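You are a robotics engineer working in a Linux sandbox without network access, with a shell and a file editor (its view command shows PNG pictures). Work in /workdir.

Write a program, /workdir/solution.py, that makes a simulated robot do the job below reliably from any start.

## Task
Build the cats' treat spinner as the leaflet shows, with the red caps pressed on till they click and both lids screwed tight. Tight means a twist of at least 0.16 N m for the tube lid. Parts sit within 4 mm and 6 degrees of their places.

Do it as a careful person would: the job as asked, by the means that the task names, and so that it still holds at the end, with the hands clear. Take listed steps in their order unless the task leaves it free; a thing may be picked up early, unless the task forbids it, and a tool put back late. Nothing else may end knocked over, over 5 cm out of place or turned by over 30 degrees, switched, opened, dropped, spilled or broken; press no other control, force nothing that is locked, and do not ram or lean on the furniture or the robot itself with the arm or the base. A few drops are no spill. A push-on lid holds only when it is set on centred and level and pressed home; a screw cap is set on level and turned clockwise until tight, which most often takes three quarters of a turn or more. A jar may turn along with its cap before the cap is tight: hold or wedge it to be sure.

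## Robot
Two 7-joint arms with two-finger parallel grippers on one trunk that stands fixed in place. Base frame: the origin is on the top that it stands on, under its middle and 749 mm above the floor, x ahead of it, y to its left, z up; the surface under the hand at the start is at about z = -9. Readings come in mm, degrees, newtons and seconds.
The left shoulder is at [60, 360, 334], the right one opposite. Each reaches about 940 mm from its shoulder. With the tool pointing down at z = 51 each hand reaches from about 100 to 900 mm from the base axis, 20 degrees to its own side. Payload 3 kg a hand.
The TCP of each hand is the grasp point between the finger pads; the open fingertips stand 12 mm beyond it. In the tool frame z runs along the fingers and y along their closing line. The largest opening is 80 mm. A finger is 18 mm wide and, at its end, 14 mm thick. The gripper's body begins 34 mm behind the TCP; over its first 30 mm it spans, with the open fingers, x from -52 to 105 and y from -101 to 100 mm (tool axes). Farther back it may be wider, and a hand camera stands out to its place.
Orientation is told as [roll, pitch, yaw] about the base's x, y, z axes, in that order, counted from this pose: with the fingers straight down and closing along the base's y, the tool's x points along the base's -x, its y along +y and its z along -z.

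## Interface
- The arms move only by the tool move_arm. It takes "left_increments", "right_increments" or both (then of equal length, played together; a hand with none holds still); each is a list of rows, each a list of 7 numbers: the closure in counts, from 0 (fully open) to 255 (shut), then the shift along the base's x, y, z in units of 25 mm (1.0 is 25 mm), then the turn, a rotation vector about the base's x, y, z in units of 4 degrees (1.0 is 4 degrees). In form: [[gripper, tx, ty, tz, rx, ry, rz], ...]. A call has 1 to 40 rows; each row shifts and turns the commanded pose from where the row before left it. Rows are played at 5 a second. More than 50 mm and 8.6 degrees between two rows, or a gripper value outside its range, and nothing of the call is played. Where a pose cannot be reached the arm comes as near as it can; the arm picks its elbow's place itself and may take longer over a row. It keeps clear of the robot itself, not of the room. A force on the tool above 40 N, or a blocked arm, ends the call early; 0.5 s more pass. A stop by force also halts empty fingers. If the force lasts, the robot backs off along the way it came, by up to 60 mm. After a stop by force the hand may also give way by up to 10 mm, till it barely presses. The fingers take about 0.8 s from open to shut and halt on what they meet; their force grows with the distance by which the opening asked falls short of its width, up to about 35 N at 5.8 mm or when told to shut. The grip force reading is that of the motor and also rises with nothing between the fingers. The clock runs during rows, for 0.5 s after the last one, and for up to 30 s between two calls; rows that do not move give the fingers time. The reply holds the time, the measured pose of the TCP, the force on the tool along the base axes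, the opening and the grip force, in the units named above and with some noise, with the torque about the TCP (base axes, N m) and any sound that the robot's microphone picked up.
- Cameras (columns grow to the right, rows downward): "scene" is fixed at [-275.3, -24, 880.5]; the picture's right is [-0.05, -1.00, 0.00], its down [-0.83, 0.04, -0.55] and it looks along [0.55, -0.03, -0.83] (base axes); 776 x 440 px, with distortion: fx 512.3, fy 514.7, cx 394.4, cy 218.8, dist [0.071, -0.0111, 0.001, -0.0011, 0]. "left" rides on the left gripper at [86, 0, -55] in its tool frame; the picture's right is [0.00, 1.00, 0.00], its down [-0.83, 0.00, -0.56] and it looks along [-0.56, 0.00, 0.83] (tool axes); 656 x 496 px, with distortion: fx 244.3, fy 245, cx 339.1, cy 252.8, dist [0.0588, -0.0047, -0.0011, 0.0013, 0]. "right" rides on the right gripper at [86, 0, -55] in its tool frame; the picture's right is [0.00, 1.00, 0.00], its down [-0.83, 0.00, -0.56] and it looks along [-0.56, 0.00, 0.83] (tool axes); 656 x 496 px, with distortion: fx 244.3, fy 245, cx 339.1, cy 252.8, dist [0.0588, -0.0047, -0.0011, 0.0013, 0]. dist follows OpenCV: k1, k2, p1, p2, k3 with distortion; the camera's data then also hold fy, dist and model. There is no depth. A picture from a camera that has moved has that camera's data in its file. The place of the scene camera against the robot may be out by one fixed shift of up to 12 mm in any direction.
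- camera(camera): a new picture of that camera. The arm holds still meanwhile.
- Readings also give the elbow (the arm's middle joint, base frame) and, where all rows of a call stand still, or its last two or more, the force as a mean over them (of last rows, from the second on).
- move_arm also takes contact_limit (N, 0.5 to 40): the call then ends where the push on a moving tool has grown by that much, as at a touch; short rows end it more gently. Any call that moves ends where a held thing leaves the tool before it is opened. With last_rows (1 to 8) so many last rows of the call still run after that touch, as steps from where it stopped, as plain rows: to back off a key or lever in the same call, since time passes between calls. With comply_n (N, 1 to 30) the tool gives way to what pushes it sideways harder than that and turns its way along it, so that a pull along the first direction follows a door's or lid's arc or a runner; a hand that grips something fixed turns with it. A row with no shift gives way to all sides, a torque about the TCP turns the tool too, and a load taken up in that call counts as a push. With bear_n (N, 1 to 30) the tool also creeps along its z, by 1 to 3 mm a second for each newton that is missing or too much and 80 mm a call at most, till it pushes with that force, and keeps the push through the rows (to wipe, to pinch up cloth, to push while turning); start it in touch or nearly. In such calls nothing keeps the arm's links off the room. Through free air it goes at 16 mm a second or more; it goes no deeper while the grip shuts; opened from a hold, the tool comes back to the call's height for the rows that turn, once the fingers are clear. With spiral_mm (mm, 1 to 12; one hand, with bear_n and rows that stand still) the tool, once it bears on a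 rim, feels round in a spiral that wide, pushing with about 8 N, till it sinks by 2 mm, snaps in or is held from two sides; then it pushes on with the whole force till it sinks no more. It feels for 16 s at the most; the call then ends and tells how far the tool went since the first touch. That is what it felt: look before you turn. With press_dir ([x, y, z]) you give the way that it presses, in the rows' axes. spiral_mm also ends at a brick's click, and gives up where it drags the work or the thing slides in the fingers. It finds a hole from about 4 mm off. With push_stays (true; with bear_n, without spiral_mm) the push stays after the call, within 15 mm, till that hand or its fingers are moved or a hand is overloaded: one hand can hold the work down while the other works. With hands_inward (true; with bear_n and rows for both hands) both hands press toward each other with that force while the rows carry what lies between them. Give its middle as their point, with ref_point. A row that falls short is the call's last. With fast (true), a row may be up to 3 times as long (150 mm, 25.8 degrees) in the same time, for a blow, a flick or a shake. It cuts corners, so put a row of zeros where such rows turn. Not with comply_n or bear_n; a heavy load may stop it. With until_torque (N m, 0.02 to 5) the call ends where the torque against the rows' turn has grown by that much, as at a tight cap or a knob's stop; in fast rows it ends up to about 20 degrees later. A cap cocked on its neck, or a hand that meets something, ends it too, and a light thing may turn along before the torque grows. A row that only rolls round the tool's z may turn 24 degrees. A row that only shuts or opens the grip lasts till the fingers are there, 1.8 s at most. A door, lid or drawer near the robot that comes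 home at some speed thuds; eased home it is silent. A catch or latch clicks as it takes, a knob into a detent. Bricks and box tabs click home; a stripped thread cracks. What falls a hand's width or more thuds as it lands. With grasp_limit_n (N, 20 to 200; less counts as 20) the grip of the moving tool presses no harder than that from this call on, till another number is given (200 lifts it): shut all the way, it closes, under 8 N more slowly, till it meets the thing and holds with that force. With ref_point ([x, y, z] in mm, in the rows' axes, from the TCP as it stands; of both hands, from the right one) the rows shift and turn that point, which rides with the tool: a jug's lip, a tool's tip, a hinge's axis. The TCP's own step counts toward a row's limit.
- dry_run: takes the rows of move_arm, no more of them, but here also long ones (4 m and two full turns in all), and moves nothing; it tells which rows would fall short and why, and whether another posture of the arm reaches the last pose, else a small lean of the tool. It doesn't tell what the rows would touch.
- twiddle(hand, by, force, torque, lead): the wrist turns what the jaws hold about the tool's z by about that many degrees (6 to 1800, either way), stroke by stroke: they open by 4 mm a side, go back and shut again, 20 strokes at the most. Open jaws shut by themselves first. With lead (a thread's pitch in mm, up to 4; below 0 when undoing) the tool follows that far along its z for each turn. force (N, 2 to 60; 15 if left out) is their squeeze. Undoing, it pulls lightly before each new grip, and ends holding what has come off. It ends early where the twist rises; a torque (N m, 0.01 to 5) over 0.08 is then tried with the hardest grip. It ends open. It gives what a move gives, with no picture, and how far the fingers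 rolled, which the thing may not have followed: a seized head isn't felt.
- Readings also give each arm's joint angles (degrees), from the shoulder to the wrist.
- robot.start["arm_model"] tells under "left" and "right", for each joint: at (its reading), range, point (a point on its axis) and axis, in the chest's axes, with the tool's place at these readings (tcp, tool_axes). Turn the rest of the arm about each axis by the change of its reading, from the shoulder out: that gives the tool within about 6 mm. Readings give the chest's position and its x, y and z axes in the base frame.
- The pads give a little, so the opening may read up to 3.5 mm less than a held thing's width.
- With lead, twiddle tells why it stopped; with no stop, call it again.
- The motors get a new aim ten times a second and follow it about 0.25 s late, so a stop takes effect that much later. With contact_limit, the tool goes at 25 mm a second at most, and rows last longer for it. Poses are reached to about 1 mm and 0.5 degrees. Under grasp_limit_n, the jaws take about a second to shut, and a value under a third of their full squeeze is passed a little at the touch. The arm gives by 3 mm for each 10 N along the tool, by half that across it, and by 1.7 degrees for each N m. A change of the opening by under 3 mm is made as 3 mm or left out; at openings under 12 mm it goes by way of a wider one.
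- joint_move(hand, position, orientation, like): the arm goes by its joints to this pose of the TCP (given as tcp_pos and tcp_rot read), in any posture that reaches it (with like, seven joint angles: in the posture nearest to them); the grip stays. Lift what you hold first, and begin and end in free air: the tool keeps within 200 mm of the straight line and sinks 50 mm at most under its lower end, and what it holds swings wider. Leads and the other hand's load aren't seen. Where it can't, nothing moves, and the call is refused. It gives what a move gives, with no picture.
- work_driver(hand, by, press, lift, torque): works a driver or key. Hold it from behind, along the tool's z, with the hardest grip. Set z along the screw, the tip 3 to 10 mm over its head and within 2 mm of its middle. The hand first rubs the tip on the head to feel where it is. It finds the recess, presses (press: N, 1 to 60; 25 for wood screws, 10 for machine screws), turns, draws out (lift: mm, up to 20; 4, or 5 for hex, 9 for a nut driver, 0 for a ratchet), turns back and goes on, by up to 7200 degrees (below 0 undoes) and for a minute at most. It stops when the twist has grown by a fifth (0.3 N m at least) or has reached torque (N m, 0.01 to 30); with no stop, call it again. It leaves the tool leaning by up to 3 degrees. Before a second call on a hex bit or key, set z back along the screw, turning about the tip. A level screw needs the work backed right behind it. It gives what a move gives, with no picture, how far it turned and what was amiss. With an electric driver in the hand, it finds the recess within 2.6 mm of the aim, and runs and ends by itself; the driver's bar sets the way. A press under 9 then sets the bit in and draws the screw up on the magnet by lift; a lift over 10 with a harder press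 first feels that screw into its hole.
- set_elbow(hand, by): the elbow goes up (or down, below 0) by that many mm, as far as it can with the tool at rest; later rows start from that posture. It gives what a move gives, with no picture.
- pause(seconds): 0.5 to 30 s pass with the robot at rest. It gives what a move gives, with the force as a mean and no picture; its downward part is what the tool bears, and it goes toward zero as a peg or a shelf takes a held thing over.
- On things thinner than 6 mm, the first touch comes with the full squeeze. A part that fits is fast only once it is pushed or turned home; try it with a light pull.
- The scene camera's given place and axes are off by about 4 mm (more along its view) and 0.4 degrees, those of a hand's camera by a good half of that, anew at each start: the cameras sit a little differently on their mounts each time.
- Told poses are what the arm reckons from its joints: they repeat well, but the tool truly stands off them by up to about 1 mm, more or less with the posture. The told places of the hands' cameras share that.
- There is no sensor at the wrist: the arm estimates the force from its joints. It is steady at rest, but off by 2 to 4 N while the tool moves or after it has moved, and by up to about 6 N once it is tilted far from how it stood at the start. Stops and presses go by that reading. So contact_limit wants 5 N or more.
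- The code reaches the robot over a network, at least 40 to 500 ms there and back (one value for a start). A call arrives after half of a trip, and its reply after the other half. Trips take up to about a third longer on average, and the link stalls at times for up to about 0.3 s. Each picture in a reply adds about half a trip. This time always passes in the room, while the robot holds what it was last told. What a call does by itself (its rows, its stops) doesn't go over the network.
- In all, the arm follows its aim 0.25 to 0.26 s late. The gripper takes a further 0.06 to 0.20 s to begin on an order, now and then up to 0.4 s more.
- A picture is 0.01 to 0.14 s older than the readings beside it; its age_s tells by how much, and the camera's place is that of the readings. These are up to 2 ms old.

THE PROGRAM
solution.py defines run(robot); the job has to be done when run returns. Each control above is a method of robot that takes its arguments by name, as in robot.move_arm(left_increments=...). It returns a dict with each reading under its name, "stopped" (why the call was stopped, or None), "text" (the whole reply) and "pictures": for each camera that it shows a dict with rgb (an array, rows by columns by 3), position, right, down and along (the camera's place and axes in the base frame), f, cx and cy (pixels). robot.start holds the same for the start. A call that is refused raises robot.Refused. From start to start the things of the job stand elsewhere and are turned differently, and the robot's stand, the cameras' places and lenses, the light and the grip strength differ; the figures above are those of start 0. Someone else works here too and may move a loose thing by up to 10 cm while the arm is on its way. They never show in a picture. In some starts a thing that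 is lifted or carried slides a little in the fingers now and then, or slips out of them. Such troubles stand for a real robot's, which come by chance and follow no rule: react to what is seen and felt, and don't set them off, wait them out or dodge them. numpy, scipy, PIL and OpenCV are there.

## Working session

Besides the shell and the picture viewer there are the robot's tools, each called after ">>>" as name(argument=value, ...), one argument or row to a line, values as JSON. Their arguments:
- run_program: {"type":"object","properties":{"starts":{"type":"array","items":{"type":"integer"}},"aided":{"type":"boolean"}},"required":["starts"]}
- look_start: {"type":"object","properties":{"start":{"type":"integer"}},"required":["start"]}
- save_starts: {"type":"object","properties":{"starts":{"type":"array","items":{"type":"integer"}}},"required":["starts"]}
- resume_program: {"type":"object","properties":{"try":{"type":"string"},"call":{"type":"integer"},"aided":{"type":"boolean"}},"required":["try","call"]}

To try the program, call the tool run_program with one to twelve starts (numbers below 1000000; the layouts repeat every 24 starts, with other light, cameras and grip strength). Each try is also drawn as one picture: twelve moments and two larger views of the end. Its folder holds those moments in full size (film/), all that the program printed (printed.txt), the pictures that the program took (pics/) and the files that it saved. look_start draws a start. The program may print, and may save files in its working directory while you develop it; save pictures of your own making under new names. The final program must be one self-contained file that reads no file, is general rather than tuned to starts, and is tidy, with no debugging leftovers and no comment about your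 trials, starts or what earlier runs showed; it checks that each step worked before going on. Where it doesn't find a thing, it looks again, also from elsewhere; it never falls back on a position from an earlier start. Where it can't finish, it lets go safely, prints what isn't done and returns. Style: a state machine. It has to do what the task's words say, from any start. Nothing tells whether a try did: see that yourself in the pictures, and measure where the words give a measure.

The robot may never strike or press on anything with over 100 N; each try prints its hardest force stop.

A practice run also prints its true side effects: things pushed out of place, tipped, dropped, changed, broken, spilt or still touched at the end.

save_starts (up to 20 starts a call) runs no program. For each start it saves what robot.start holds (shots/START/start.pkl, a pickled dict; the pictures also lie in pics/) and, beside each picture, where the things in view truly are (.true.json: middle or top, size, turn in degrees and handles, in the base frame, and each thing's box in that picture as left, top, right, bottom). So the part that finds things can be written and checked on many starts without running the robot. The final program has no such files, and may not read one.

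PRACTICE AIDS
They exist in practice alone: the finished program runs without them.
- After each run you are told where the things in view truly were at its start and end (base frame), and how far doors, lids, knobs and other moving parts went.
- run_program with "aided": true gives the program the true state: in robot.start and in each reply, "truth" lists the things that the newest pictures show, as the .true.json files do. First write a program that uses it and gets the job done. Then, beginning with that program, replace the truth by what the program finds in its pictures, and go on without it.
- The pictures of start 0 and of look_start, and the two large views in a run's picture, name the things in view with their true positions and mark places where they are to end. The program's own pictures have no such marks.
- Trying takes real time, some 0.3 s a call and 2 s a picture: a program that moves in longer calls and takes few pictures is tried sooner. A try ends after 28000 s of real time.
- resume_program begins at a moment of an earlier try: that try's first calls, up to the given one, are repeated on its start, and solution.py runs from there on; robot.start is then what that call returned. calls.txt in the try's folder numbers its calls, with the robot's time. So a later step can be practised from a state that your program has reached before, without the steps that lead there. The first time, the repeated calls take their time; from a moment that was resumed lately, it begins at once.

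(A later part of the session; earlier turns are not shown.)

```bash
cd /workdir && wc -l src/*.py && ls runs | tail -20
```

```text
   135 src/10_geometry.py
   131 src/20_parts.py
   257 src/30_arm.py
   184 src/40_vision.py
   128 src/50_finding.py
    84 src/52_fallen.py
   204 src/55_bench.py
    85 src/60_hands.py
    49 src/65_eyes.py
   366 src/70_planning.py
   459 src/80_job.py
  2082 total
020_start9
021_start9
022_start9
023_start9
024_start9
025_start10
025_start6
025_start7
025_start9
026_start1
026_start12
026_start19
026_start5
027_start1
027_start12
027_start19
028_start7
029_start2
029_start3
029_start5
```

```bash
cd /workdir && cat src/80_job.py
```

```text
# ---------------------------------------------------------------- the job

# Poses (position, yaw, pitch) from which the hands' cameras cover the table between them.
LOOKOUTS = {"right": [((350, -330, 430), -15, 10), ((380, -520, 430), -50, 20),
                      ((380, -150, 430), 50, 20), ((270, -110, 400), 110, 25)],
            "left": [((350, 170, 440), 35, 15), ((380, 60, 430), -30, 10), ((250, 110, 400), -110, 25)]}
MOST_SETBACKS = 20
MOST_MOVES = 60
LID_TORQUE = 0.3
LID_PITCH = 3
STEP_NAMES = {"upright": "uprights set in the board", "tube": "tubes hung in the slots",
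              "cap": "caps clicked on", "lid": "lids screwed tight"}


class State(Enum):
    SURVEY = auto()
    SEARCH = auto()
    CHOOSE = auto()
    APPROACH = auto()
    DRAW = auto()
    GRASP = auto()
    CARRY = auto()
    HAND_OVER = auto()
    REPLAN = auto()
    LAY_DOWN = auto()
    LOCATE = auto()
    ALIGN = auto()
    INSERT = auto()
    PRESS = auto()
    SCREW = auto()
    CHECK = auto()
    RECOVER = auto()
    FINISH = auto()
    DONE = auto()


class Job:
    """The state machine. Each state is the method of its name, which returns the next state.

    side is the hand at work, move what it is doing, and held the pose of the part in its tool frame.
    """

    def __init__(self, robot):
        self.hands, self.bench = Hands(robot), Bench()
        self.eyes = Eyes(self.hands, self.bench)
        self.side, self.move, self.held = "right", None, None
        self.views, self.lost_at = [], []
        self.setbacks, self.setbacks_at_grasp, self.moves, self.tries = [], 0, 0, 0
        self.aim, self.failures = None, []
        self.random = np.random.default_rng(0)

    def run(self):
        state = State.SURVEY
        while state is not State.DONE:
            state = self.step(state)

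    def step(self, state):
        try:
            return getattr(self, state.name.lower())()
        except Setback as setback:
            self.setbacks.append(str(setback))
            if self.aim is not None:
                self.failures.append((20 if isinstance(setback, OutOfReach) else 1, *self.aim))
            return State.RECOVER

    # ---- helpers

    def tool(self):
        return self.hands.tool(self.side)

    def exhausted(self):
        return len(self.setbacks) >= MOST_SETBACKS or self.moves >= MOST_MOVES

    def planner(self):
        return Planner(self.bench, self.hands.arms, self.failures)

    def goal(self):
        """Where the part of the present move is to go."""
        move = self.move
        if move.seat is None:
            return move.goal
        return self.bench.board.pose @ SEATS[move.part.kind][move.seat] @ move.goal

    def tool_at_part(self):
        return self.move.part.pose @ self.move.pick.slew @ self.move.pick.tool

    def tool_over_goal(self, height=0):
        return shift(height * Z) @ self.goal() @ inv(self.held)

    def height_over_goal(self):
        return (place_of(self.tool() @ self.held) - place_of(self.goal()))[2]

    def room(self, side, solids, load=None):
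        other = OTHER[side]
        other_balls = self.hands.arms[other].balls(self.hands.posture(other))[0][0]
        return Room(self.hands.arms[side], solids, other_balls, self.hands.opening(side), load)

    def postures_along(self, side, tools, *without):
        """A few different postures in which the arm can go through these poses, the best first."""
        self.aim = side, tools[-1]
        postures, costs = self.room(side, self.bench.obstacles(*without)).postures_along(tools)
        chosen = []
        for posture in postures[np.argsort(costs + norm(postures - self.hands.posture(side), axis=1) / 200)]:
            if all(np.abs(posture - other).max() > 15 for other in chosen):
                chosen.append(posture)
        return chosen[:4]

    def travel(self, side, postures):
        """Goes to the first of these postures to which there is a clear way."""
        solids = self.bench.obstacles(floor=TRAVEL_HEIGHT) + placed(self.hands.tool(OTHER[side]), HAND_BULK)
        if self.held is None:
            room = self.room(side, solids)
        elif side == self.side:
            room = self.room(side, solids, load_balls(self.move.part.kind, self.held))
        else:
            room = self.room(side, solids + placed(self.tool() @ self.held, SHAPES[self.move.part.kind].solids))
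        for posture in postures * 2:
            way = room.way(self.hands.posture(side), posture, self.random)
            if way is None:
                continue
            try:
                if not all(self.hands.swing(side, leg) for leg in way[1:]):
                    raise Setback(f"the {side} arm was stopped on its way")
                return
            except OutOfReach:
                room.way_gap += 8
        raise OutOfReach(f"the {side} arm finds no way")

    def park(self, side):
        if np.abs(self.hands.posture(side) - PARKED).max() > 15:
            self.travel(side, [PARKED])

    def use(self, side):
        self.park(OTHER[side])
        self.side = side

    def go(self, *tools, side=None, **options):
        side = side or self.side
        if not self.hands.move(side, *tools, **options):
            raise Setback(f"a move ended early: {self.hands.reading['stopped']}")
        if self.hands.fell_short() and not near(self.hands.tool(side), tools[-1], 4, 3):
            raise OutOfReach("a move fell short")

    def holds(self):
        return self.held is not None and self.hands.opening(self.side) > 10

    def check_hold(self):
        if abs(self.hands.opening(self.side) - self.move.pick.width) > 6:
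            raise Setback(f"the {self.move.part.kind} is not held as it should be")

    def let_go(self):
        self.move.part.pose, self.held = self.tool() @ self.held, None
        self.hands.grip(self.side, self.hands.opening(self.side) + 12)

    def measure(self):
        """Takes a picture to see how the part sits in the hand, and where the board is."""
        kind, bench = self.move.part.kind, self.bench
        view = self.eyes.look(self.side)
        self.check_hold()
        fit = fit_in_hand(view, kind, self.tool(), self.held, bench.solids())
        if fit.agreement >= 0.45:
            self.held = inv(self.tool()) @ fit.pose
        elif self.move.seat is not None or self.move.take is not None:
            raise Setback(f"the {kind} does not sit in the hand as it should")
        view = view.without(placed(fit.pose, SHAPES[kind].solids))
        if self.move.seat is not None and not bench.track_board(view, place_of(self.goal())):
            bench.find([view], [bench.board])
            raise Setback("the board is not where it was")

    def look_round(self):
        """Views of the whole table; from somewhat different places each time after the first."""
        hands, views, spread = self.hands, [], np.array([30, 30, 15, 0, 0, 20]) * bool(self.views)
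        for side, lookouts in LOOKOUTS.items():
            self.use(side)
            hands.grip(side, 80)
            shots = []
            for position, yaw, pitch in lookouts:
                change = nudge(shift(position), self.random.uniform(-1, 1, 6) * spread)
                with suppress(OutOfReach):
                    self.travel(side, self.postures_along(side, [change @ tool_at(position, yaw, pitch)]))
                    shots.append(self.eyes.shoot(side))
            if shots and side not in self.eyes.corrections:
                self.eyes.calibrate(side, shots)
            views += [self.eyes.view(side, *shot) for shot in shots]
        if not views:
            raise Setback("the table cannot be looked over")
        return views

    def look_at(self, spot):
        """Close views of a spot from as many sides as the hands can get to."""
        views = {}
        for side in (self.side, OTHER[self.side]):
            for yaw, (height, aside) in itertools.product(range(-150, 180, 60), ((125, 50), (205, 20), (230, 150))):
                tool = tool_at(spot + height * Z, yaw) @ shift(aside * X)
                if yaw not in views and self.planner().reach_cost(
                        side, self.bench.obstacles(), 80, [tool, shift(-20 * Z) @ tool]) < 8:
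                    self.use(side)
                    self.hands.grip(side, 80)
                    with suppress(OutOfReach):
                        self.travel(side, self.postures_along(side, [tool]))
                        views[yaw] = self.eyes.look(side)
        return list(views.values())

    # ---- states

    def survey(self):
        hands, bench = self.hands, self.bench
        for side in SIDES:
            x, _, z = place_of(hands.tool(side))
            if z < 380 and bench.wall is None:
                hands.move_by(side, (np.clip(430 - x, -120, 0), 0, 420 - z))
        self.views = self.look_round()
        bench.review(self.views)
        bench.find(self.views, [thing for thing in bench.missing() if not self.moves or thing not in bench.parts])
        bench.wall = bench.wall or TopView(self.views, bench.table, *WHOLE_TABLE, 6).wall()
        if bench.board.pose is None or bench.leaflet.pose is None or bench.wall is None:
            raise Setback("the board or what stands round it is not found")
        return State.SEARCH

    def search(self):
        bench = self.bench
        for part in bench.missing():
            for spot in [*itertools.islice(bench.likely_spots(self.views, part), 3), *self.lost_at]:
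                bench.find_fallen(self.views, self.look_at(spot), part, spot)
                if part.pose is not None:
                    break
        if bench.missing():
            raise Setback(f"a {bench.missing()[0].kind} is not found")
        return State.CHOOSE

    def choose(self):
        bench = self.bench
        if self.exhausted():
            return State.FINISH
        if bench.missing():
            return State.SURVEY
        for part in bench.loose():
            if part.kind in ("upright", "tube") and bench.seat_under(part) is not None:
                bench.fit(part, bench.seat_under(part), part.pose)
        if bench.due() is None:
            return State.FINISH
        self.begin(self.planner().best_move(bench.due()))
        return State.APPROACH

    def begin(self, move):
        if move.cost == np.inf:
            raise Setback(f"there is no way to move the next {self.bench.due()}")
        self.move, self.moves, self.tries, self.hands.sounds = move, self.moves + 1, 0, ""

    def approach(self):
        move, part = self.move, self.move.part
        planned = way_down(self.tool_at_part(), move.pick.way)
        self.use(move.pick.side)
        self.hands.grip(self.side, move.pick.opening)
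        self.travel(self.side, self.postures_along(self.side, planned, part))
        for closer in (False, True):
            if closer:
                self.go(shift(move.pick.way[1]) @ self.tool_at_part(), step=15)
            self.bench.track_loose(self.eyes.look(self.side), part)
            if part.pose is None or not near(self.tool_at_part(), planned[-1], 8, 8):
                self.go(planned[0])
                return State.CHOOSE
        return State.GRASP if move.pick.width else State.DRAW

    def draw(self):
        move, part, tool = self.move, self.move.part, self.tool_at_part()
        self.go(shift(8 * Z) @ tool, step=5, contact_limit=10)
        self.hands.move(self.side, shift(-15 * Z) @ tool, step=1.5, contact_limit=6)
        self.go(shift((place_of(move.goal) - place_of(part.pose)) * (1, 1, 0)) @ self.tool(),
                step=5, bear_n=6, press_dir=[0, 0, -1])
        part.pose = move.goal
        self.go(*way_down(shift((tool[2, 3] - self.tool()[2, 3]) * Z) @ self.tool(), move.pick.way)[-2::-1], step=15)
        return State.LOCATE

    def grasp(self):
        move, part = self.move, self.move.part
        tools = way_down(self.tool_at_part(), move.pick.way)
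        seated = move.seat is not None and move.seat == self.bench.seat_under(part)
        self.hands.move(self.side, *tools[1:], step=5, contact_limit=10)
        if not near(self.tool(), tools[-1], 2.5, 2):
            raise Setback(f"the fingers met something beside the {part.kind}")
        if seated and part.kind == "lid":
            return State.SCREW
        self.hands.grip(self.side, 0)
        if abs(self.hands.opening(self.side) - move.pick.width) > 6:
            self.hands.grip(self.side, move.pick.opening)
            raise Setback(f"the fingers do not get hold of the {part.kind}")
        self.held, part.pose = inv(self.tool()) @ part.pose @ move.pick.slew, None
        self.setbacks_at_grasp = len(self.setbacks)
        if seated:
            return State.PRESS
        self.go(*tools[-2::-1], step=15)
        self.check_hold()
        return State.CARRY

    def carry(self):
        move = self.move
        if move.seat is not None:
            then, tools = State.ALIGN, way_in(move.part.kind, self.goal(), inv(self.held), self.bench.board.pose)
        elif move.take is not None:
            then, tools = State.HAND_OVER, way_ahead(self.tool_over_goal())
        else:
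            then, tools = State.LAY_DOWN, way_down(self.tool_over_goal())
        self.travel(self.side, self.postures_along(self.side, tools))
        planned = self.held
        self.measure()
        return then if near(inv(self.held), inv(planned), 6, 8) or self.exhausted() else State.REPLAN

    def hand_over(self):
        hands, giver, take = self.hands, self.side, self.move.take
        self.go(self.tool_over_goal())
        hands.grip(take.side, take.opening)
        self.travel(take.side, self.postures_along(take.side, way_ahead(self.goal() @ take.tool)))
        self.measure()
        pose = self.tool() @ self.held
        self.go(*way_ahead(pose @ take.tool), side=take.side, step=5, contact_limit=10)
        hands.grip(take.side, 0)
        if abs(hands.opening(take.side) - take.width) > 6:
            raise Setback(f"the {take.side} hand does not get hold of the {self.move.part.kind}")
        hands.grip(giver, self.move.pick.width + 12)
        self.side, self.held, self.move = take.side, inv(hands.tool(take.side)) @ pose, self.move._replace(pick=take)
        self.go(way_ahead(hands.tool(giver))[0], side=giver, step=15)
        self.check_hold()
        return State.REPLAN

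    def replan(self):
        move = self.move
        self.park(OTHER[self.side])
        pick = move.pick._replace(cost=0, tool=inv(self.held), width=self.hands.opening(self.side))
        may_fit = (move.part.kind == self.bench.due() and not self.exhausted()
                   and len(self.setbacks) < self.setbacks_at_grasp + 2)
        self.begin(self.planner().move_from_hand(move.part, pick, may_fit))
        return State.CARRY

    def lay_down(self):
        self.go(self.tool_over_goal(HOVER), step=15)
        if self.hands.move(self.side, self.tool_over_goal(10), step=5, contact_limit=8):
            self.hands.move(self.side, self.tool_over_goal(-0.5), step=2, contact_limit=7)
        self.check_hold()
        self.let_go()
        self.go(shift(LIFT * Z) @ self.tool())
        if len(self.setbacks) > self.setbacks_at_grasp and not self.exhausted():
            return State.SURVEY
        return State.LOCATE

    def locate(self):
        """Sees where a part has come to rest, unless it was left in its proper lie."""
        bench, part = self.bench, self.move.part
        if not bench.lies_as_usual(part):
            spot, part.pose = place_of(part.pose), None
            bench.find_fallen([], self.look_at(spot), part, spot)
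        return State.CHOOSE

    def align(self):
        height = ENTRY[self.move.part.kind] + 7
        self.hands.move(self.side, self.tool_over_goal(self.height_over_goal()))
        for _ in range(3):
            self.go(self.tool_over_goal(height), step=5, contact_limit=9)
            self.measure()
            if near(self.tool(), self.tool_over_goal(height), 1.5, 1):
                break
        return State.INSERT

    def insert(self):
        hands, kind = self.hands, self.move.part.kind
        self.go(self.tool_over_goal(ENTRY[kind] + 3), step=2)
        hands.move(self.side, self.tool_over_goal(ENTRY[kind] + 1), self.tool_over_goal(-1), step=2, contact_limit=7)
        if self.height_over_goal() > 4:
            self.check_hold()
            hands.move(self.side, rest=10, bear_n=10, spiral_mm=3, press_dir=[0, 0, -1])
        self.check_hold()
        if self.height_over_goal() > 4 and "snap" not in hands.sounds:
            self.tries += 1
            if self.tries > 2:
                raise Setback(f"the {kind} does not go in")
            return State.ALIGN
        if kind == "cap":
            return State.PRESS
        self.let_go()
        return State.SCREW if kind == "lid" else State.CHECK

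    def press(self):
        for depth in (5, 3, 2, 1):
            if "snap" not in self.hands.sounds:
                self.hands.move_by(self.side, -depth * Z, step=1)
        if "snap" not in self.hands.sounds:
            raise Setback("the cap does not click")
        self.let_go()
        return State.CHECK

    def stroke(self, by, torque):
        """Turns the lid with the fingers between the caps; tells how far it went and whether it is tight."""
        hands = self.hands
        middle = nearest_in_turn(screwing_poses(self.goal(), self.bench.board.pose), self.tool())
        self.go(middle @ turn(-by / 2 * Z))
        hands.call("twiddle", hand=self.side, by=by, force=30, torque=torque, lead=LID_PITCH)
        stopped = hands.reading["stopped"]
        if stopped and "rose" not in stopped:
            raise Setback(f"the lid cannot be turned: {stopped}")
        return hands.reading["fingers rolled"], bool(stopped)

    def screw(self):
        for _ in range(30):
            if self.stroke(STROKE, LID_TORQUE)[1]:
                rolled, tight = self.stroke(STROKE, 1.2 * LID_TORQUE)
                if tight and rolled < 35:
                    return State.CHECK
        raise Setback("the lid does not get tight")

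    def check(self):
        part, seat = self.move.part, self.goal()
        goal = seat @ shift(-LID_TRAVEL * Z) if part.kind == "lid" else seat
        self.go(shift(60 * Z) @ self.tool(), step=15)
        view = self.eyes.look(self.side)
        fit = max((seek_edges([view], SHAPES[part.kind], goal @ turn(angle * Z), goal, (2, 2, 3, 2, 1, 8),
                              self.bench.solids(part)) for angle in range(0, 120 if part.kind == "lid" else 1, 15)),
                  key=lambda fit: fit.agreement)
        seen_home = (fit.agreement > 0.5 and sits_at(part.kind, fit.pose, seat)
                     and place_of(fit.pose)[2] < place_of(goal)[2] + 2.5)
        if not seen_home and "snap" not in self.hands.sounds:
            part.pose = None
            raise Setback(f"the {part.kind} is not seen in its seat")
        self.bench.fit(part, self.move.seat, fit.pose if part.kind == "lid" else goal)
        self.go(shift(40 * Z) @ self.tool())
        return State.CHOOSE

    def recover(self):
        """Gets the hands away from each other and from the work."""
        hands, other = self.hands, OTHER[self.side]
        with suppress(Setback):
            if norm(place_of(self.tool()) - place_of(hands.tool(other))) < 70:
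                hands.grip(other, 66)
                hands.move(other, way_ahead(hands.tool(other))[0], step=15)
            hands.move_by(self.side, np.clip(280 - place_of(self.tool())[2], 10, 130) * Z, step=10)
        if self.held is not None and not self.holds():
            self.held, self.lost_at = None, [np.array([*place_of(self.tool())[:2], self.bench.table + 40])]
        if self.held is None:
            return State.FINISH if self.exhausted() else State.SURVEY
        return State.REPLAN if len(self.setbacks) < self.setbacks_at_grasp + 6 else State.FINISH

    def finish(self):
        with suppress(Setback):
            if self.holds():
                self.hands.move_by(self.side, (self.bench.table + 14 - place_of(self.tool())[2]) * Z, contact_limit=7)
                self.let_go()
                self.hands.move_by(self.side, LIFT * Z)
        for side in (self.side, OTHER[self.side]):
            with suppress(Setback):
                self.park(side)
        for kind, name in STEP_NAMES.items():
            if self.bench.open_seats(kind):
                print(f"Not done: {len(self.bench.open_seats(kind))} of the {len(SEATS[kind])} {name}.")
        if self.bench.due() is not None and self.setbacks:
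            print(f"The last setback: {self.setbacks[-1]}.")
        return State.DONE


def run(robot):
    Job(robot).run()
```

```bash
cd /workdir && cat src/70_planning.py
```

```text
# ---------------------------------------------------------------- choosing what to move how

# tool is the tool's pose in the part's frame.
Grasp = namedtuple("Grasp", "cost tool width")

# How to take a part. way lists the tool's offsets as it comes in from where the arm is free to
# travel; slew is the turn by which the part comes square to the fingers as they close.
Pick = namedtuple("Pick", "cost side tool width opening way slew", defaults=[None, np.eye(4)])

# A move of a part to a seat, to the other hand (which takes it with the pick "take"), or else to a
# better spot on the table. goal is the part's pose in the frame of its seat, or in the base frame.
Move = namedtuple("Move", "cost part pick seat goal take", defaults=[None] * 5)
NO_MOVE = Move(np.inf)

# Heights of a part above its seat: where it first may touch, and where it is clear of everything.
ENTRY = {"upright": 20, "tube": 31, "cap": 9, "lid": 8}
CLEAR = {"upright": 95, "tube": 115, "cap": 50, "lid": 40}
TRAVEL_HEIGHT = 80
LIFT = 115
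HOVER = 40
STROKE = 54
STRAIGHT_DOWN = [LIFT * Z, HOVER * Z, 8 * Z]
MEETING_PLACES = [(400, -100, 320), (390, 20, 300)]

# Tilts from which a part that is let go on the table settles into its proper lie.
SETTLING_TILTS = {"upright": [20 * Y, 58 * X], "tube": [], "cap": [15 * Y, 30 * Y, 20 * X, 45 * X],
                  "lid": [25 * Y, 25 * X, 45 * Y, 45 * X]}

# Tilts in which a part stays. It may be laid down so for a while, to get at it better.
STABLE_TILTS = {"upright": [90 * Y, 90 * X], "tube": [90 * X, 180 * X],
                "cap": [90 * Y, 90 * X, 180 * X], "lid": [180 * X]}


def top_grasps(height, width, yaws=(0,)):
    return [Grasp(abs(pitch) / 12 + abs(yaw) / 10, tool_at((0, 0, height + abs(pitch) / 15), yaw, pitch), width)
            for yaw in yaws for pitch in (0, 15, -15, 30, -25)]


# The grasps with which a part can be fitted. The slanted ones stand an upright up without letting go.
GRASPS = {"upright": [Grasp(cost, tool_at((-7.5, 0, z), 0, -slant), 40)
                      for slant, z, cost in ((45, 37.5, 0), (45, 52, 0.6), (55, 42, 0.4), (65, 52, 1.2))],
          "tube": top_grasps(29, 44, (0, 20, -20)), "cap": top_grasps(6, 46.5), "lid": top_grasps(6.5, 49.5)}

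# The grasps with which one hand takes a part that the other holds upside down.
TAKING_GRASPS = {**GRASPS, "upright": [], "cap": GRASPS["cap"] + top_grasps(6, 22.5, (90,))}

# Where else the fingers can close on a part: cost, height in the part, yaw of the grasp, width.
PINCHES = {"upright": [(abs(z) / 50, z, 0, 40) for z in (0, -45, 45)] + [(0.5, z, 90, 16) for z in (-25, 20)],
           "tube": [(cost, z, yaw, 44) for cost, z in ((0, 29), (0.5, 34), (0.6, -22)) for yaw in range(0, 180, 15)],
           "cap": [(0, 0, 0, 46.5), (0, 0, 90, 22.5)], "lid": [(0, 0, 0, 49.5)]}

# Points in a part over which the fingertips can bear on it.
TOUCH_POINTS = {"upright": [0 * Z, -45 * Z, 28 * Z], "tube": [-10 * Z, -35 * Z, 28 * Z], "cap": [0 * Y, -12 * Y, 12 * Y],
                "lid": [17 * turn(angle * Z)[:3, 0] for angle in range(0, 360, 60)]}


def any_grasps(kind, pose):
    """Grasps from above for a part in any pose, with the fingertips short of what it lies on."""
    for (cost, z, yaw, width), symmetry in itertools.product(PINCHES[kind], SYMMETRIES[kind]):
        tips = finger_balls(width + 7)
        for pitch in np.arange(-180, 180, 7.5):
            tool = pose @ symmetry @ tool_at((0, 0, z), yaw, pitch)
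            slant = angle_between(tool[:3, 2], -Z)
            if slant > 62:
                continue
            rise = max(0, heights_of(kind, pose).min() + 2.5 - (apply(tool, tips[:, :3])[:, 2] - tips[:, 3]).min())
            tool = inv(pose) @ shift(rise * Z) @ tool
            tool = tool @ shift(apply(inv(tool), z * Z[None])[0, 1] * Y)
            palm_gap = (distance_to(SHAPES[kind].solids, apply(tool, HAND_BALLS[:, :3])) - HAND_BALLS[:, 3]).min()
            on_pins = kind == "tube" and distance_to(placed(tool, hand_in_view(width)),
                                                     DETAILS[kind].edges.points).min() < 4.5
            if rise < 10.5 and palm_gap > 2 and not on_pins:
                yield Grasp(cost + (slant / 25) ** 2, tool, width)


def touches(kind, pose):
    """Poses of the shut hand with its fingertips on top of a part, as grasps without width."""
    for point, yaw, pitch in itertools.product(TOUCH_POINTS[kind], range(0, 360, 20), (0, 25, -20, -35, -45, 45, 60)):
        above = apply(pose, point[None]) + np.outer(np.arange(0, 40, 0.5), Z)
        spot = above[np.argmax(distance_to(placed(pose, SHAPES[kind].solids), above) > 0)]
        tool = tool_at(spot, yaw, pitch) @ shift((9 * np.sign(pitch), 0, -12))
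        yield Grasp(abs(pitch) / 40 + norm(point) / 60, inv(pose) @ tool, 0)


def screwing_poses(lid, board):
    """The two poses of the tool round a lid that have the fingers midway between the caps."""
    return [tool_at(place_of(lid) + 5 * Z, yaw_of(board) + yaw) for yaw in (0, 180)]


def load_balls(kind, pose):
    """Balls that fill the extent of a part in that pose."""
    extent = corners_of(kind, np.eye(4)).max(0) - 4
    points = np.array(list(itertools.product(*(np.linspace(-half, half, int(half / 11) + 2) for half in extent))))
    return np.column_stack([apply(pose, points), np.full(len(points), 9)])


def gap_between_hands(*picks):
    """The least gap between two hands that are at the same part."""
    one, other = (np.vstack([HAND_BALLS, finger_balls(pick.width), finger_balls(pick.width + 16)]) for pick in picks)
    apart = norm(apply(picks[0].tool, one[:, :3])[:, None] - apply(picks[1].tool, other[:, :3]), axis=2)
    return (apart - one[:, 3:] - other[:, 3]).min()


def way_down(tool, offsets=STRAIGHT_DOWN):
    return [shift(offset) @ tool for offset in offsets] + [tool]


def ways_to(tool):
    """Ways to a pose, with their costs: from above, from the table's middle, or aslant under something."""
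    inward, back = ((np.array([450, 0, 0]) - place_of(tool)) * (1, 1, 0), tool[:3, 2] * (-1, -1, 0))
    for aside in (0, 60, 130):
        yield aside / 100, [LIFT * Z + aside * inward / norm(inward)] + STRAIGHT_DOWN[1:]
    if norm(back) > 0.3:
        yield 1, [offset + aside * back / norm(back) for offset, aside in zip(STRAIGHT_DOWN, (80, 45, 0))]


def way_ahead(tool):
    return [tool @ shift(-80 * Z), tool]


def way_in(kind, goal, grasp, board):
    """The poses that the tool goes through to fit a part."""
    tools = [shift(CLEAR[kind] * Z) @ goal @ grasp, goal @ grasp]
    if kind == "lid":
        middle = nearest_in_turn(screwing_poses(goal, board), tools[1])
        tools += [middle @ turn(side * STROKE / 2 * Z) for side in (-1, 1)] + tools[1:]
    return tools


class Planner:
    """Finds the least awkward next move. failures lists the poses at which a hand has had trouble."""

    EASY = 7

    def __init__(self, bench, arms, failures=()):
        self.bench, self.arms, self.failures, self.known = bench, arms, failures, {}

    def room(self, side, solids, opening):
        other = OTHER[side]
        return Room(self.arms[side], solids, self.arms[other].balls(PARKED)[0][0], opening)

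    def reach_cost(self, side, solids, opening, tools):
        """How awkward it is to go through these poses; infinite if it cannot be done."""
        failed = sum(weight for weight, hand, aim in self.failures if hand == side and near(tools[-1], aim, 25, 12))
        return min(self.room(side, solids, opening).postures_along(tools)[1], default=np.inf) + failed

    def pick(self, part, pose, side, grasp):
        """How to take a part with this grasp, or None."""
        tool, things, solids = pose @ grasp.tool, self.bench.solids(part), self.bench.obstacles(part)
        spares = ((16, 2, 0), (7, 0.5, 0.8), (4, 0.5, 2)) if grasp.width else ((0, 2, 0),)
        openings = [(cost, grasp.width + spare) for spare, gap, cost in spares
                    if self.room(side, things, grasp.width + spare).tip_gap(tool) > gap]
        if not openings or self.room(side, solids, grasp.width).hand_gap(tool) < 1.5:
            return None
        cost, opening = openings[0]
        best = Pick(np.inf, side, grasp.tool, grasp.width, opening)
        points = apply(pose, SHAPES[part.kind].edges.points[::3])
        for way_cost, way in ways_to(tool):
            swept = points[:, None, None] + np.linspace(way[1:], way[:-1], 6)
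            if best.cost > 5 and (not grasp.width or distance_to(things, swept).min() > -1):
                way_cost += self.reach_cost(side, solids, opening, way_down(tool, way))
                best = min(best, best._replace(cost=way_cost, way=way), key=first)
        return best._replace(cost=best.cost + cost + grasp.cost) if best.cost < np.inf else None

    def strays(self, kind):
        """The loose parts of a kind that lie on the spinner or against it."""
        built = [solid for thing in [self.bench.board] + self.bench.fitted() for solid in thing.solids()]
        return [part for part in self.bench.loose() if part.kind == kind and not self.bench.lies_as_usual(part)
                and distance_to(built, apply(part.pose, SHAPES[kind].edges.points)).min() < 8]

    def best_fit(self, kind, seat, side, grasp, filled=()):
        """The cost and the part's turn for fitting it, if the seats in filled were taken before."""
        key = (kind, seat, side, grasp.tool.tobytes(), frozenset(filled))
            board = self.bench.board.pose
            seats = [board @ pose for pose in SEATS[kind]]
            solids = self.bench.obstacles(*self.strays(kind))
            solids += [solid for other in filled for solid in placed(seats[other], SHAPES[kind].solids)]
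            self.known[key] = min(((self.reach_cost(side, solids, grasp.width + 12,
                                                    way_in(kind, seats[seat] @ goal, grasp.tool, board)), goal)
                                   for goal in (np.eye(4), turn(180 * Z))), key=first)

    def next_seats(self, kind):
        """The seats that may be filled next, with the cost that each choice adds for the rest."""
        seats = self.bench.open_seats(kind)
        if kind != "upright":
            return dict.fromkeys(seats, 0)

        def cost_after(order):
            return sum(min(50, *(grasp.cost + self.best_fit(kind, seat, side, grasp, order[:index])[0]
                                 for side in SIDES for grasp in GRASPS[kind]))
                       for index, seat in enumerate(order) if index)

        return {seat: min(cost_after(order) for order in itertools.permutations(seats) if order[0] == seat)
                for seat in seats}

    def fitting_move(self, part, pose):
        """The best move of a part from that pose to a seat."""
        under = self.bench.seat_under(part) if pose is part.pose else None
        seats, best = self.next_seats(part.kind) if under is None else {under: 0}, NO_MOVE
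        for grasp, side in itertools.product(GRASPS[part.kind], SIDES):
            if grasp.cost >= best.cost:
                continue
            cost, goal, seat = min((self.best_fit(part.kind, seat, side, grasp) + (seat,) for seat in seats),
                                   key=lambda fit: fit[0] + seats[fit[2]])
            cost += seats[seat] - min(seats.values())
            for symmetry in SYMMETRIES[part.kind]:
                if cost + grasp.cost + 0.3 < best.cost:
                    pick = self.pick(part, pose, side, grasp._replace(tool=symmetry @ grasp.tool))
                    if pick and cost + pick.cost < best.cost:
                        best = Move(cost + pick.cost, part, pick, seat, goal @ inv(symmetry))
        return best

    def free_spots(self, part):
        """Spots on the table that both arms reach and that have much room round them."""
        spots = grid((220, -380), (560, 300), 20, self.bench.table).reshape(-1, 3)
        room = np.minimum(distance_to(self.bench.solids(part), spots + 8 * Z),
                          distance_to(self.bench.bounds() + self.bench.leaflet.solids() + ROBOT_BODY, spots) - 70)
        merit = np.where(room > 55, room.clip(0, 130) - norm(spots[:, :2] - (370, 0), axis=1) / 8, -np.inf)
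        for _ in range(5):
            if merit.max() > -np.inf:
                spot = spots[merit.argmax()]
                merit[norm(spots - spot, axis=1) < 90] = -np.inf
                yield spot

    def resting_poses(self, part, tilt):
        """Poses in which a part may be let go on the table, each with its proper lie at that spot."""
        kind, table = part.kind, self.bench.table
        faces = (0, 180) if kind == "upright" else (0,)
        senses = (1, -1) if norm(tilt) % 180 else (1,)
        for spot, yaw, face, sense in itertools.product(self.free_spots(part), range(0, 360, 45), faces, senses):
            frame, lie = shift(spot) @ turn(yaw * Z), LIES[kind] @ turn(face * Z)
            pose = frame @ turn(sense * tilt) @ lie
            pose = shift((*(spot - place_of(pose))[:2], table - heights_of(kind, pose).min())) @ pose
            if distance_to(self.bench.solids(part), load_balls(kind, pose)[:, :3]).min() > 30:
                yield pose, frame @ lie

    def laying_move(self, part, picks):
        """The best move that lays a part down, with one of these picks, where it can be taken for fitting."""
        solids, best = self.bench.obstacles(part), NO_MOVE
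        upset = part.pose is None or not self.bench.lies_as_usual(part)
        for tilt in [0 * X] + SETTLING_TILTS[part.kind] + STABLE_TILTS[part.kind] * upset:
            stays = norm(tilt) >= 90
            for goal, settled in self.resting_poses(part, tilt) if picks and best.cost > 11 + 12 * stays else ():
                cost, pick = min(((pick.cost + self.reach_cost(pick.side, solids, pick.width + 12,
                                                               way_down(goal @ pick.tool)), pick)
                                  for pick in picks), key=first)
                if 3.5 + 0.6 * cost >= best.cost:
                    continue
                if stays:
                    room = distance_to(self.bench.solids(part) + ROUND_FEET, place_of(goal))
                    cost += min(self.fitting_move(part, goal).cost + 8, 30 - min(room, 170) / 20)
                else:
                    cost += min(self.fitting_move(part, settled).cost, 50)
                best = min(best, Move(3 + 0.6 * cost, part, pick, None, goal), key=first)
        return best

    def picks(self, part, grasps_for=any_grasps):
        """All ways to take a part, the best first. A cap is taken askew where nothing else goes."""
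        picks = []
        for angle in (0, 12, -12, 23, -23) if part.kind == "cap" else (0,):
            slew = turn(angle * part.pose[2, :3])
            for grasp, side in itertools.product(grasps_for(part.kind, part.pose @ slew), SIDES) if not picks else ():
                pick = self.pick(part, part.pose @ slew, side, grasp)
                if pick and (not angle or pick.opening > pick.width + 10):
                    picks.append(pick._replace(slew=slew))
        return sorted(picks, key=first)

    def drawing_move(self, part):
        """The best move that draws a part along, out of a spot where it is hard to grasp."""
        bench, best, heights = self.bench, NO_MOVE, heights_of(part.kind, part.pose)
        if np.ptp(heights) > 60:
            return best
        points = apply(part.pose, SHAPES[part.kind].edges.points[::3])
        near_by = [solid for solid in bench.solids(part) + bench.bounds() + MAST
                   if corners(solid)[:, 2].max() > heights.min() + 2]
        gap, reaches = min(distance_to(near_by + FEET, points).min() + 1, 6), (40, 80, 130)
        if heights.min() > bench.table + 20 or (part.kind != "tube" and np.ptp(heights) > 30):
            gap, reaches = 1, (15, 25, 35)
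        slides = [reach * turn(bearing * Z)[:3, 0] for reach in reaches for bearing in range(0, 360, 15)]
        slides = [slide for slide in slides if bench.on_table(place_of(part.pose) + slide) and distance_to(
            near_by + FEET, points[:, None] + np.linspace(8 * slide / norm(slide), slide, 12)).min() > gap]

        def room_after(slide):
            return (min(distance_to(near_by + ROUND_FEET, points + slide).min(), 45)
                    + min(distance_to(near_by, points + slide + 50 * Z).mean(), 50)
                    + min(distance_to(MAST + ROUND_FEET, points + slide).max(), 160))

        slides = sorted((slide for slide in slides if room_after(slide) > room_after(0) + 3 + 2 * gap), key=room_after)
        for pick in self.picks(part, touches)[:5] if slides else ():
            for slide in slides[-8:]:
                goal = shift(slide) @ part.pose
                tools = [part.pose @ pick.tool] + way_down(goal @ pick.tool, pick.way)[::-1]
                cost = pick.cost + self.reach_cost(pick.side, bench.obstacles(part), 0, tools)
                best = min(best, Move(8.6 + 0.4 * cost - room_after(slide) / 80, part, pick, None, goal), key=first)
        return best

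    def passing_move(self, part, picks):
        """The best move that passes a part, taken with one of these picks, to the other hand."""
        kind, solids, best = part.kind, self.bench.obstacles(part), NO_MOVE
        for pick, grasp, symmetry in itertools.product(picks, TAKING_GRASPS[kind], SYMMETRIES[kind]):
            take = Pick(grasp.cost, OTHER[pick.side], symmetry @ grasp.tool, grasp.width, grasp.width + 16)
            apart = angle_between(pick.tool[:3, 2], take.tool[:3, 2])
            cost = 5 + 0.5 * (pick.cost + take.cost) + (180 - apart) / 30 + 3 * abs(pick.tool[:3, 1] @ take.tool[:3, 1])
            if apart < 130 or cost + 0.5 > best.cost or gap_between_hands(pick, take) < 2.5:
                continue
            for place, roll in itertools.product(MEETING_PLACES, range(0, 360, 45)):
                tool = shift(place) @ turn((90 if take.side == "left" else -90) * X) @ turn(roll * Z)
                goal = tool @ inv(take.tool)
                reach = sum(self.reach_cost(hand.side, solids, hand.opening, way_ahead(goal @ hand.tool))
                            for hand in (pick, take))
                best = min(best, Move(cost + 0.4 * reach, part, pick, None, goal, take), key=first)
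        return best

    def move_of(self, parts):
        """The best move of one of these parts."""
        best = min([NO_MOVE] + [self.fitting_move(part, part.pose) for part in parts], key=first)
        for part in parts:
            if best.cost > self.EASY:
                picks = self.picks(part)
                turning = sorted(picks, key=lambda pick: pick.cost + 12 * (LIES[part.kind] @ pick.tool)[2, 2])
                picks = picks[:6] + turning[:6] * (not self.bench.lies_as_usual(part))
                best = min(best, self.passing_move(part, picks), key=first)
                if best.cost > 11 or best.take is None:
                    best = min(best, self.laying_move(part, picks), key=first)
                if best.cost > self.EASY and not any(pick.cost < 6 for pick in picks):
                    best = min(best, self.drawing_move(part), key=first)
        return best

    def best_move(self, kind):
        parts = [part for part in self.bench.loose() if part.kind == kind]
        for plan, chosen in ((self.move_of, self.strays(kind)), (self.move_of, parts), (self.clearing_move, parts)):
            move = plan(chosen)
            if move.cost < np.inf:
                break
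        return move

    def move_from_hand(self, part, pick, due):
        """The best move of a part that is held already; to a seat only if that is due."""
        best = NO_MOVE
        for symmetry in SYMMETRIES[part.kind] if due else ():
            grasp = Grasp(0, inv(symmetry) @ pick.tool, pick.width)
            if any(near(grasp.tool, usual.tool, 12, 20) for usual in GRASPS[part.kind]):
                seats = self.next_seats(part.kind)
                for seat in seats:
                    cost, goal = self.best_fit(part.kind, seat, pick.side, grasp)
                    cost += seats[seat] - min(seats.values())
                    best = min(best, Move(cost, part, pick, seat, goal @ inv(symmetry)), key=first)
        for plan in (self.laying_move, self.passing_move):
            if best.cost > 20:
                best = min(best, plan(part, [pick]), key=first)
        return best

    def clearing_move(self, parts):
        """A move that takes another loose part out of the way of these."""
        solids = [solid for part in parts for solid in part.solids()]
        others = [(distance_to(solids, place_of(other.pose)), other) for other in self.bench.loose()]
        for distance, other in sorted(others, key=first):
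            if distance < 130 and other not in parts:
                move = self.laying_move(other, self.picks(other)[:6])
                if move.cost < np.inf:
                    return move
        return NO_MOVE
```

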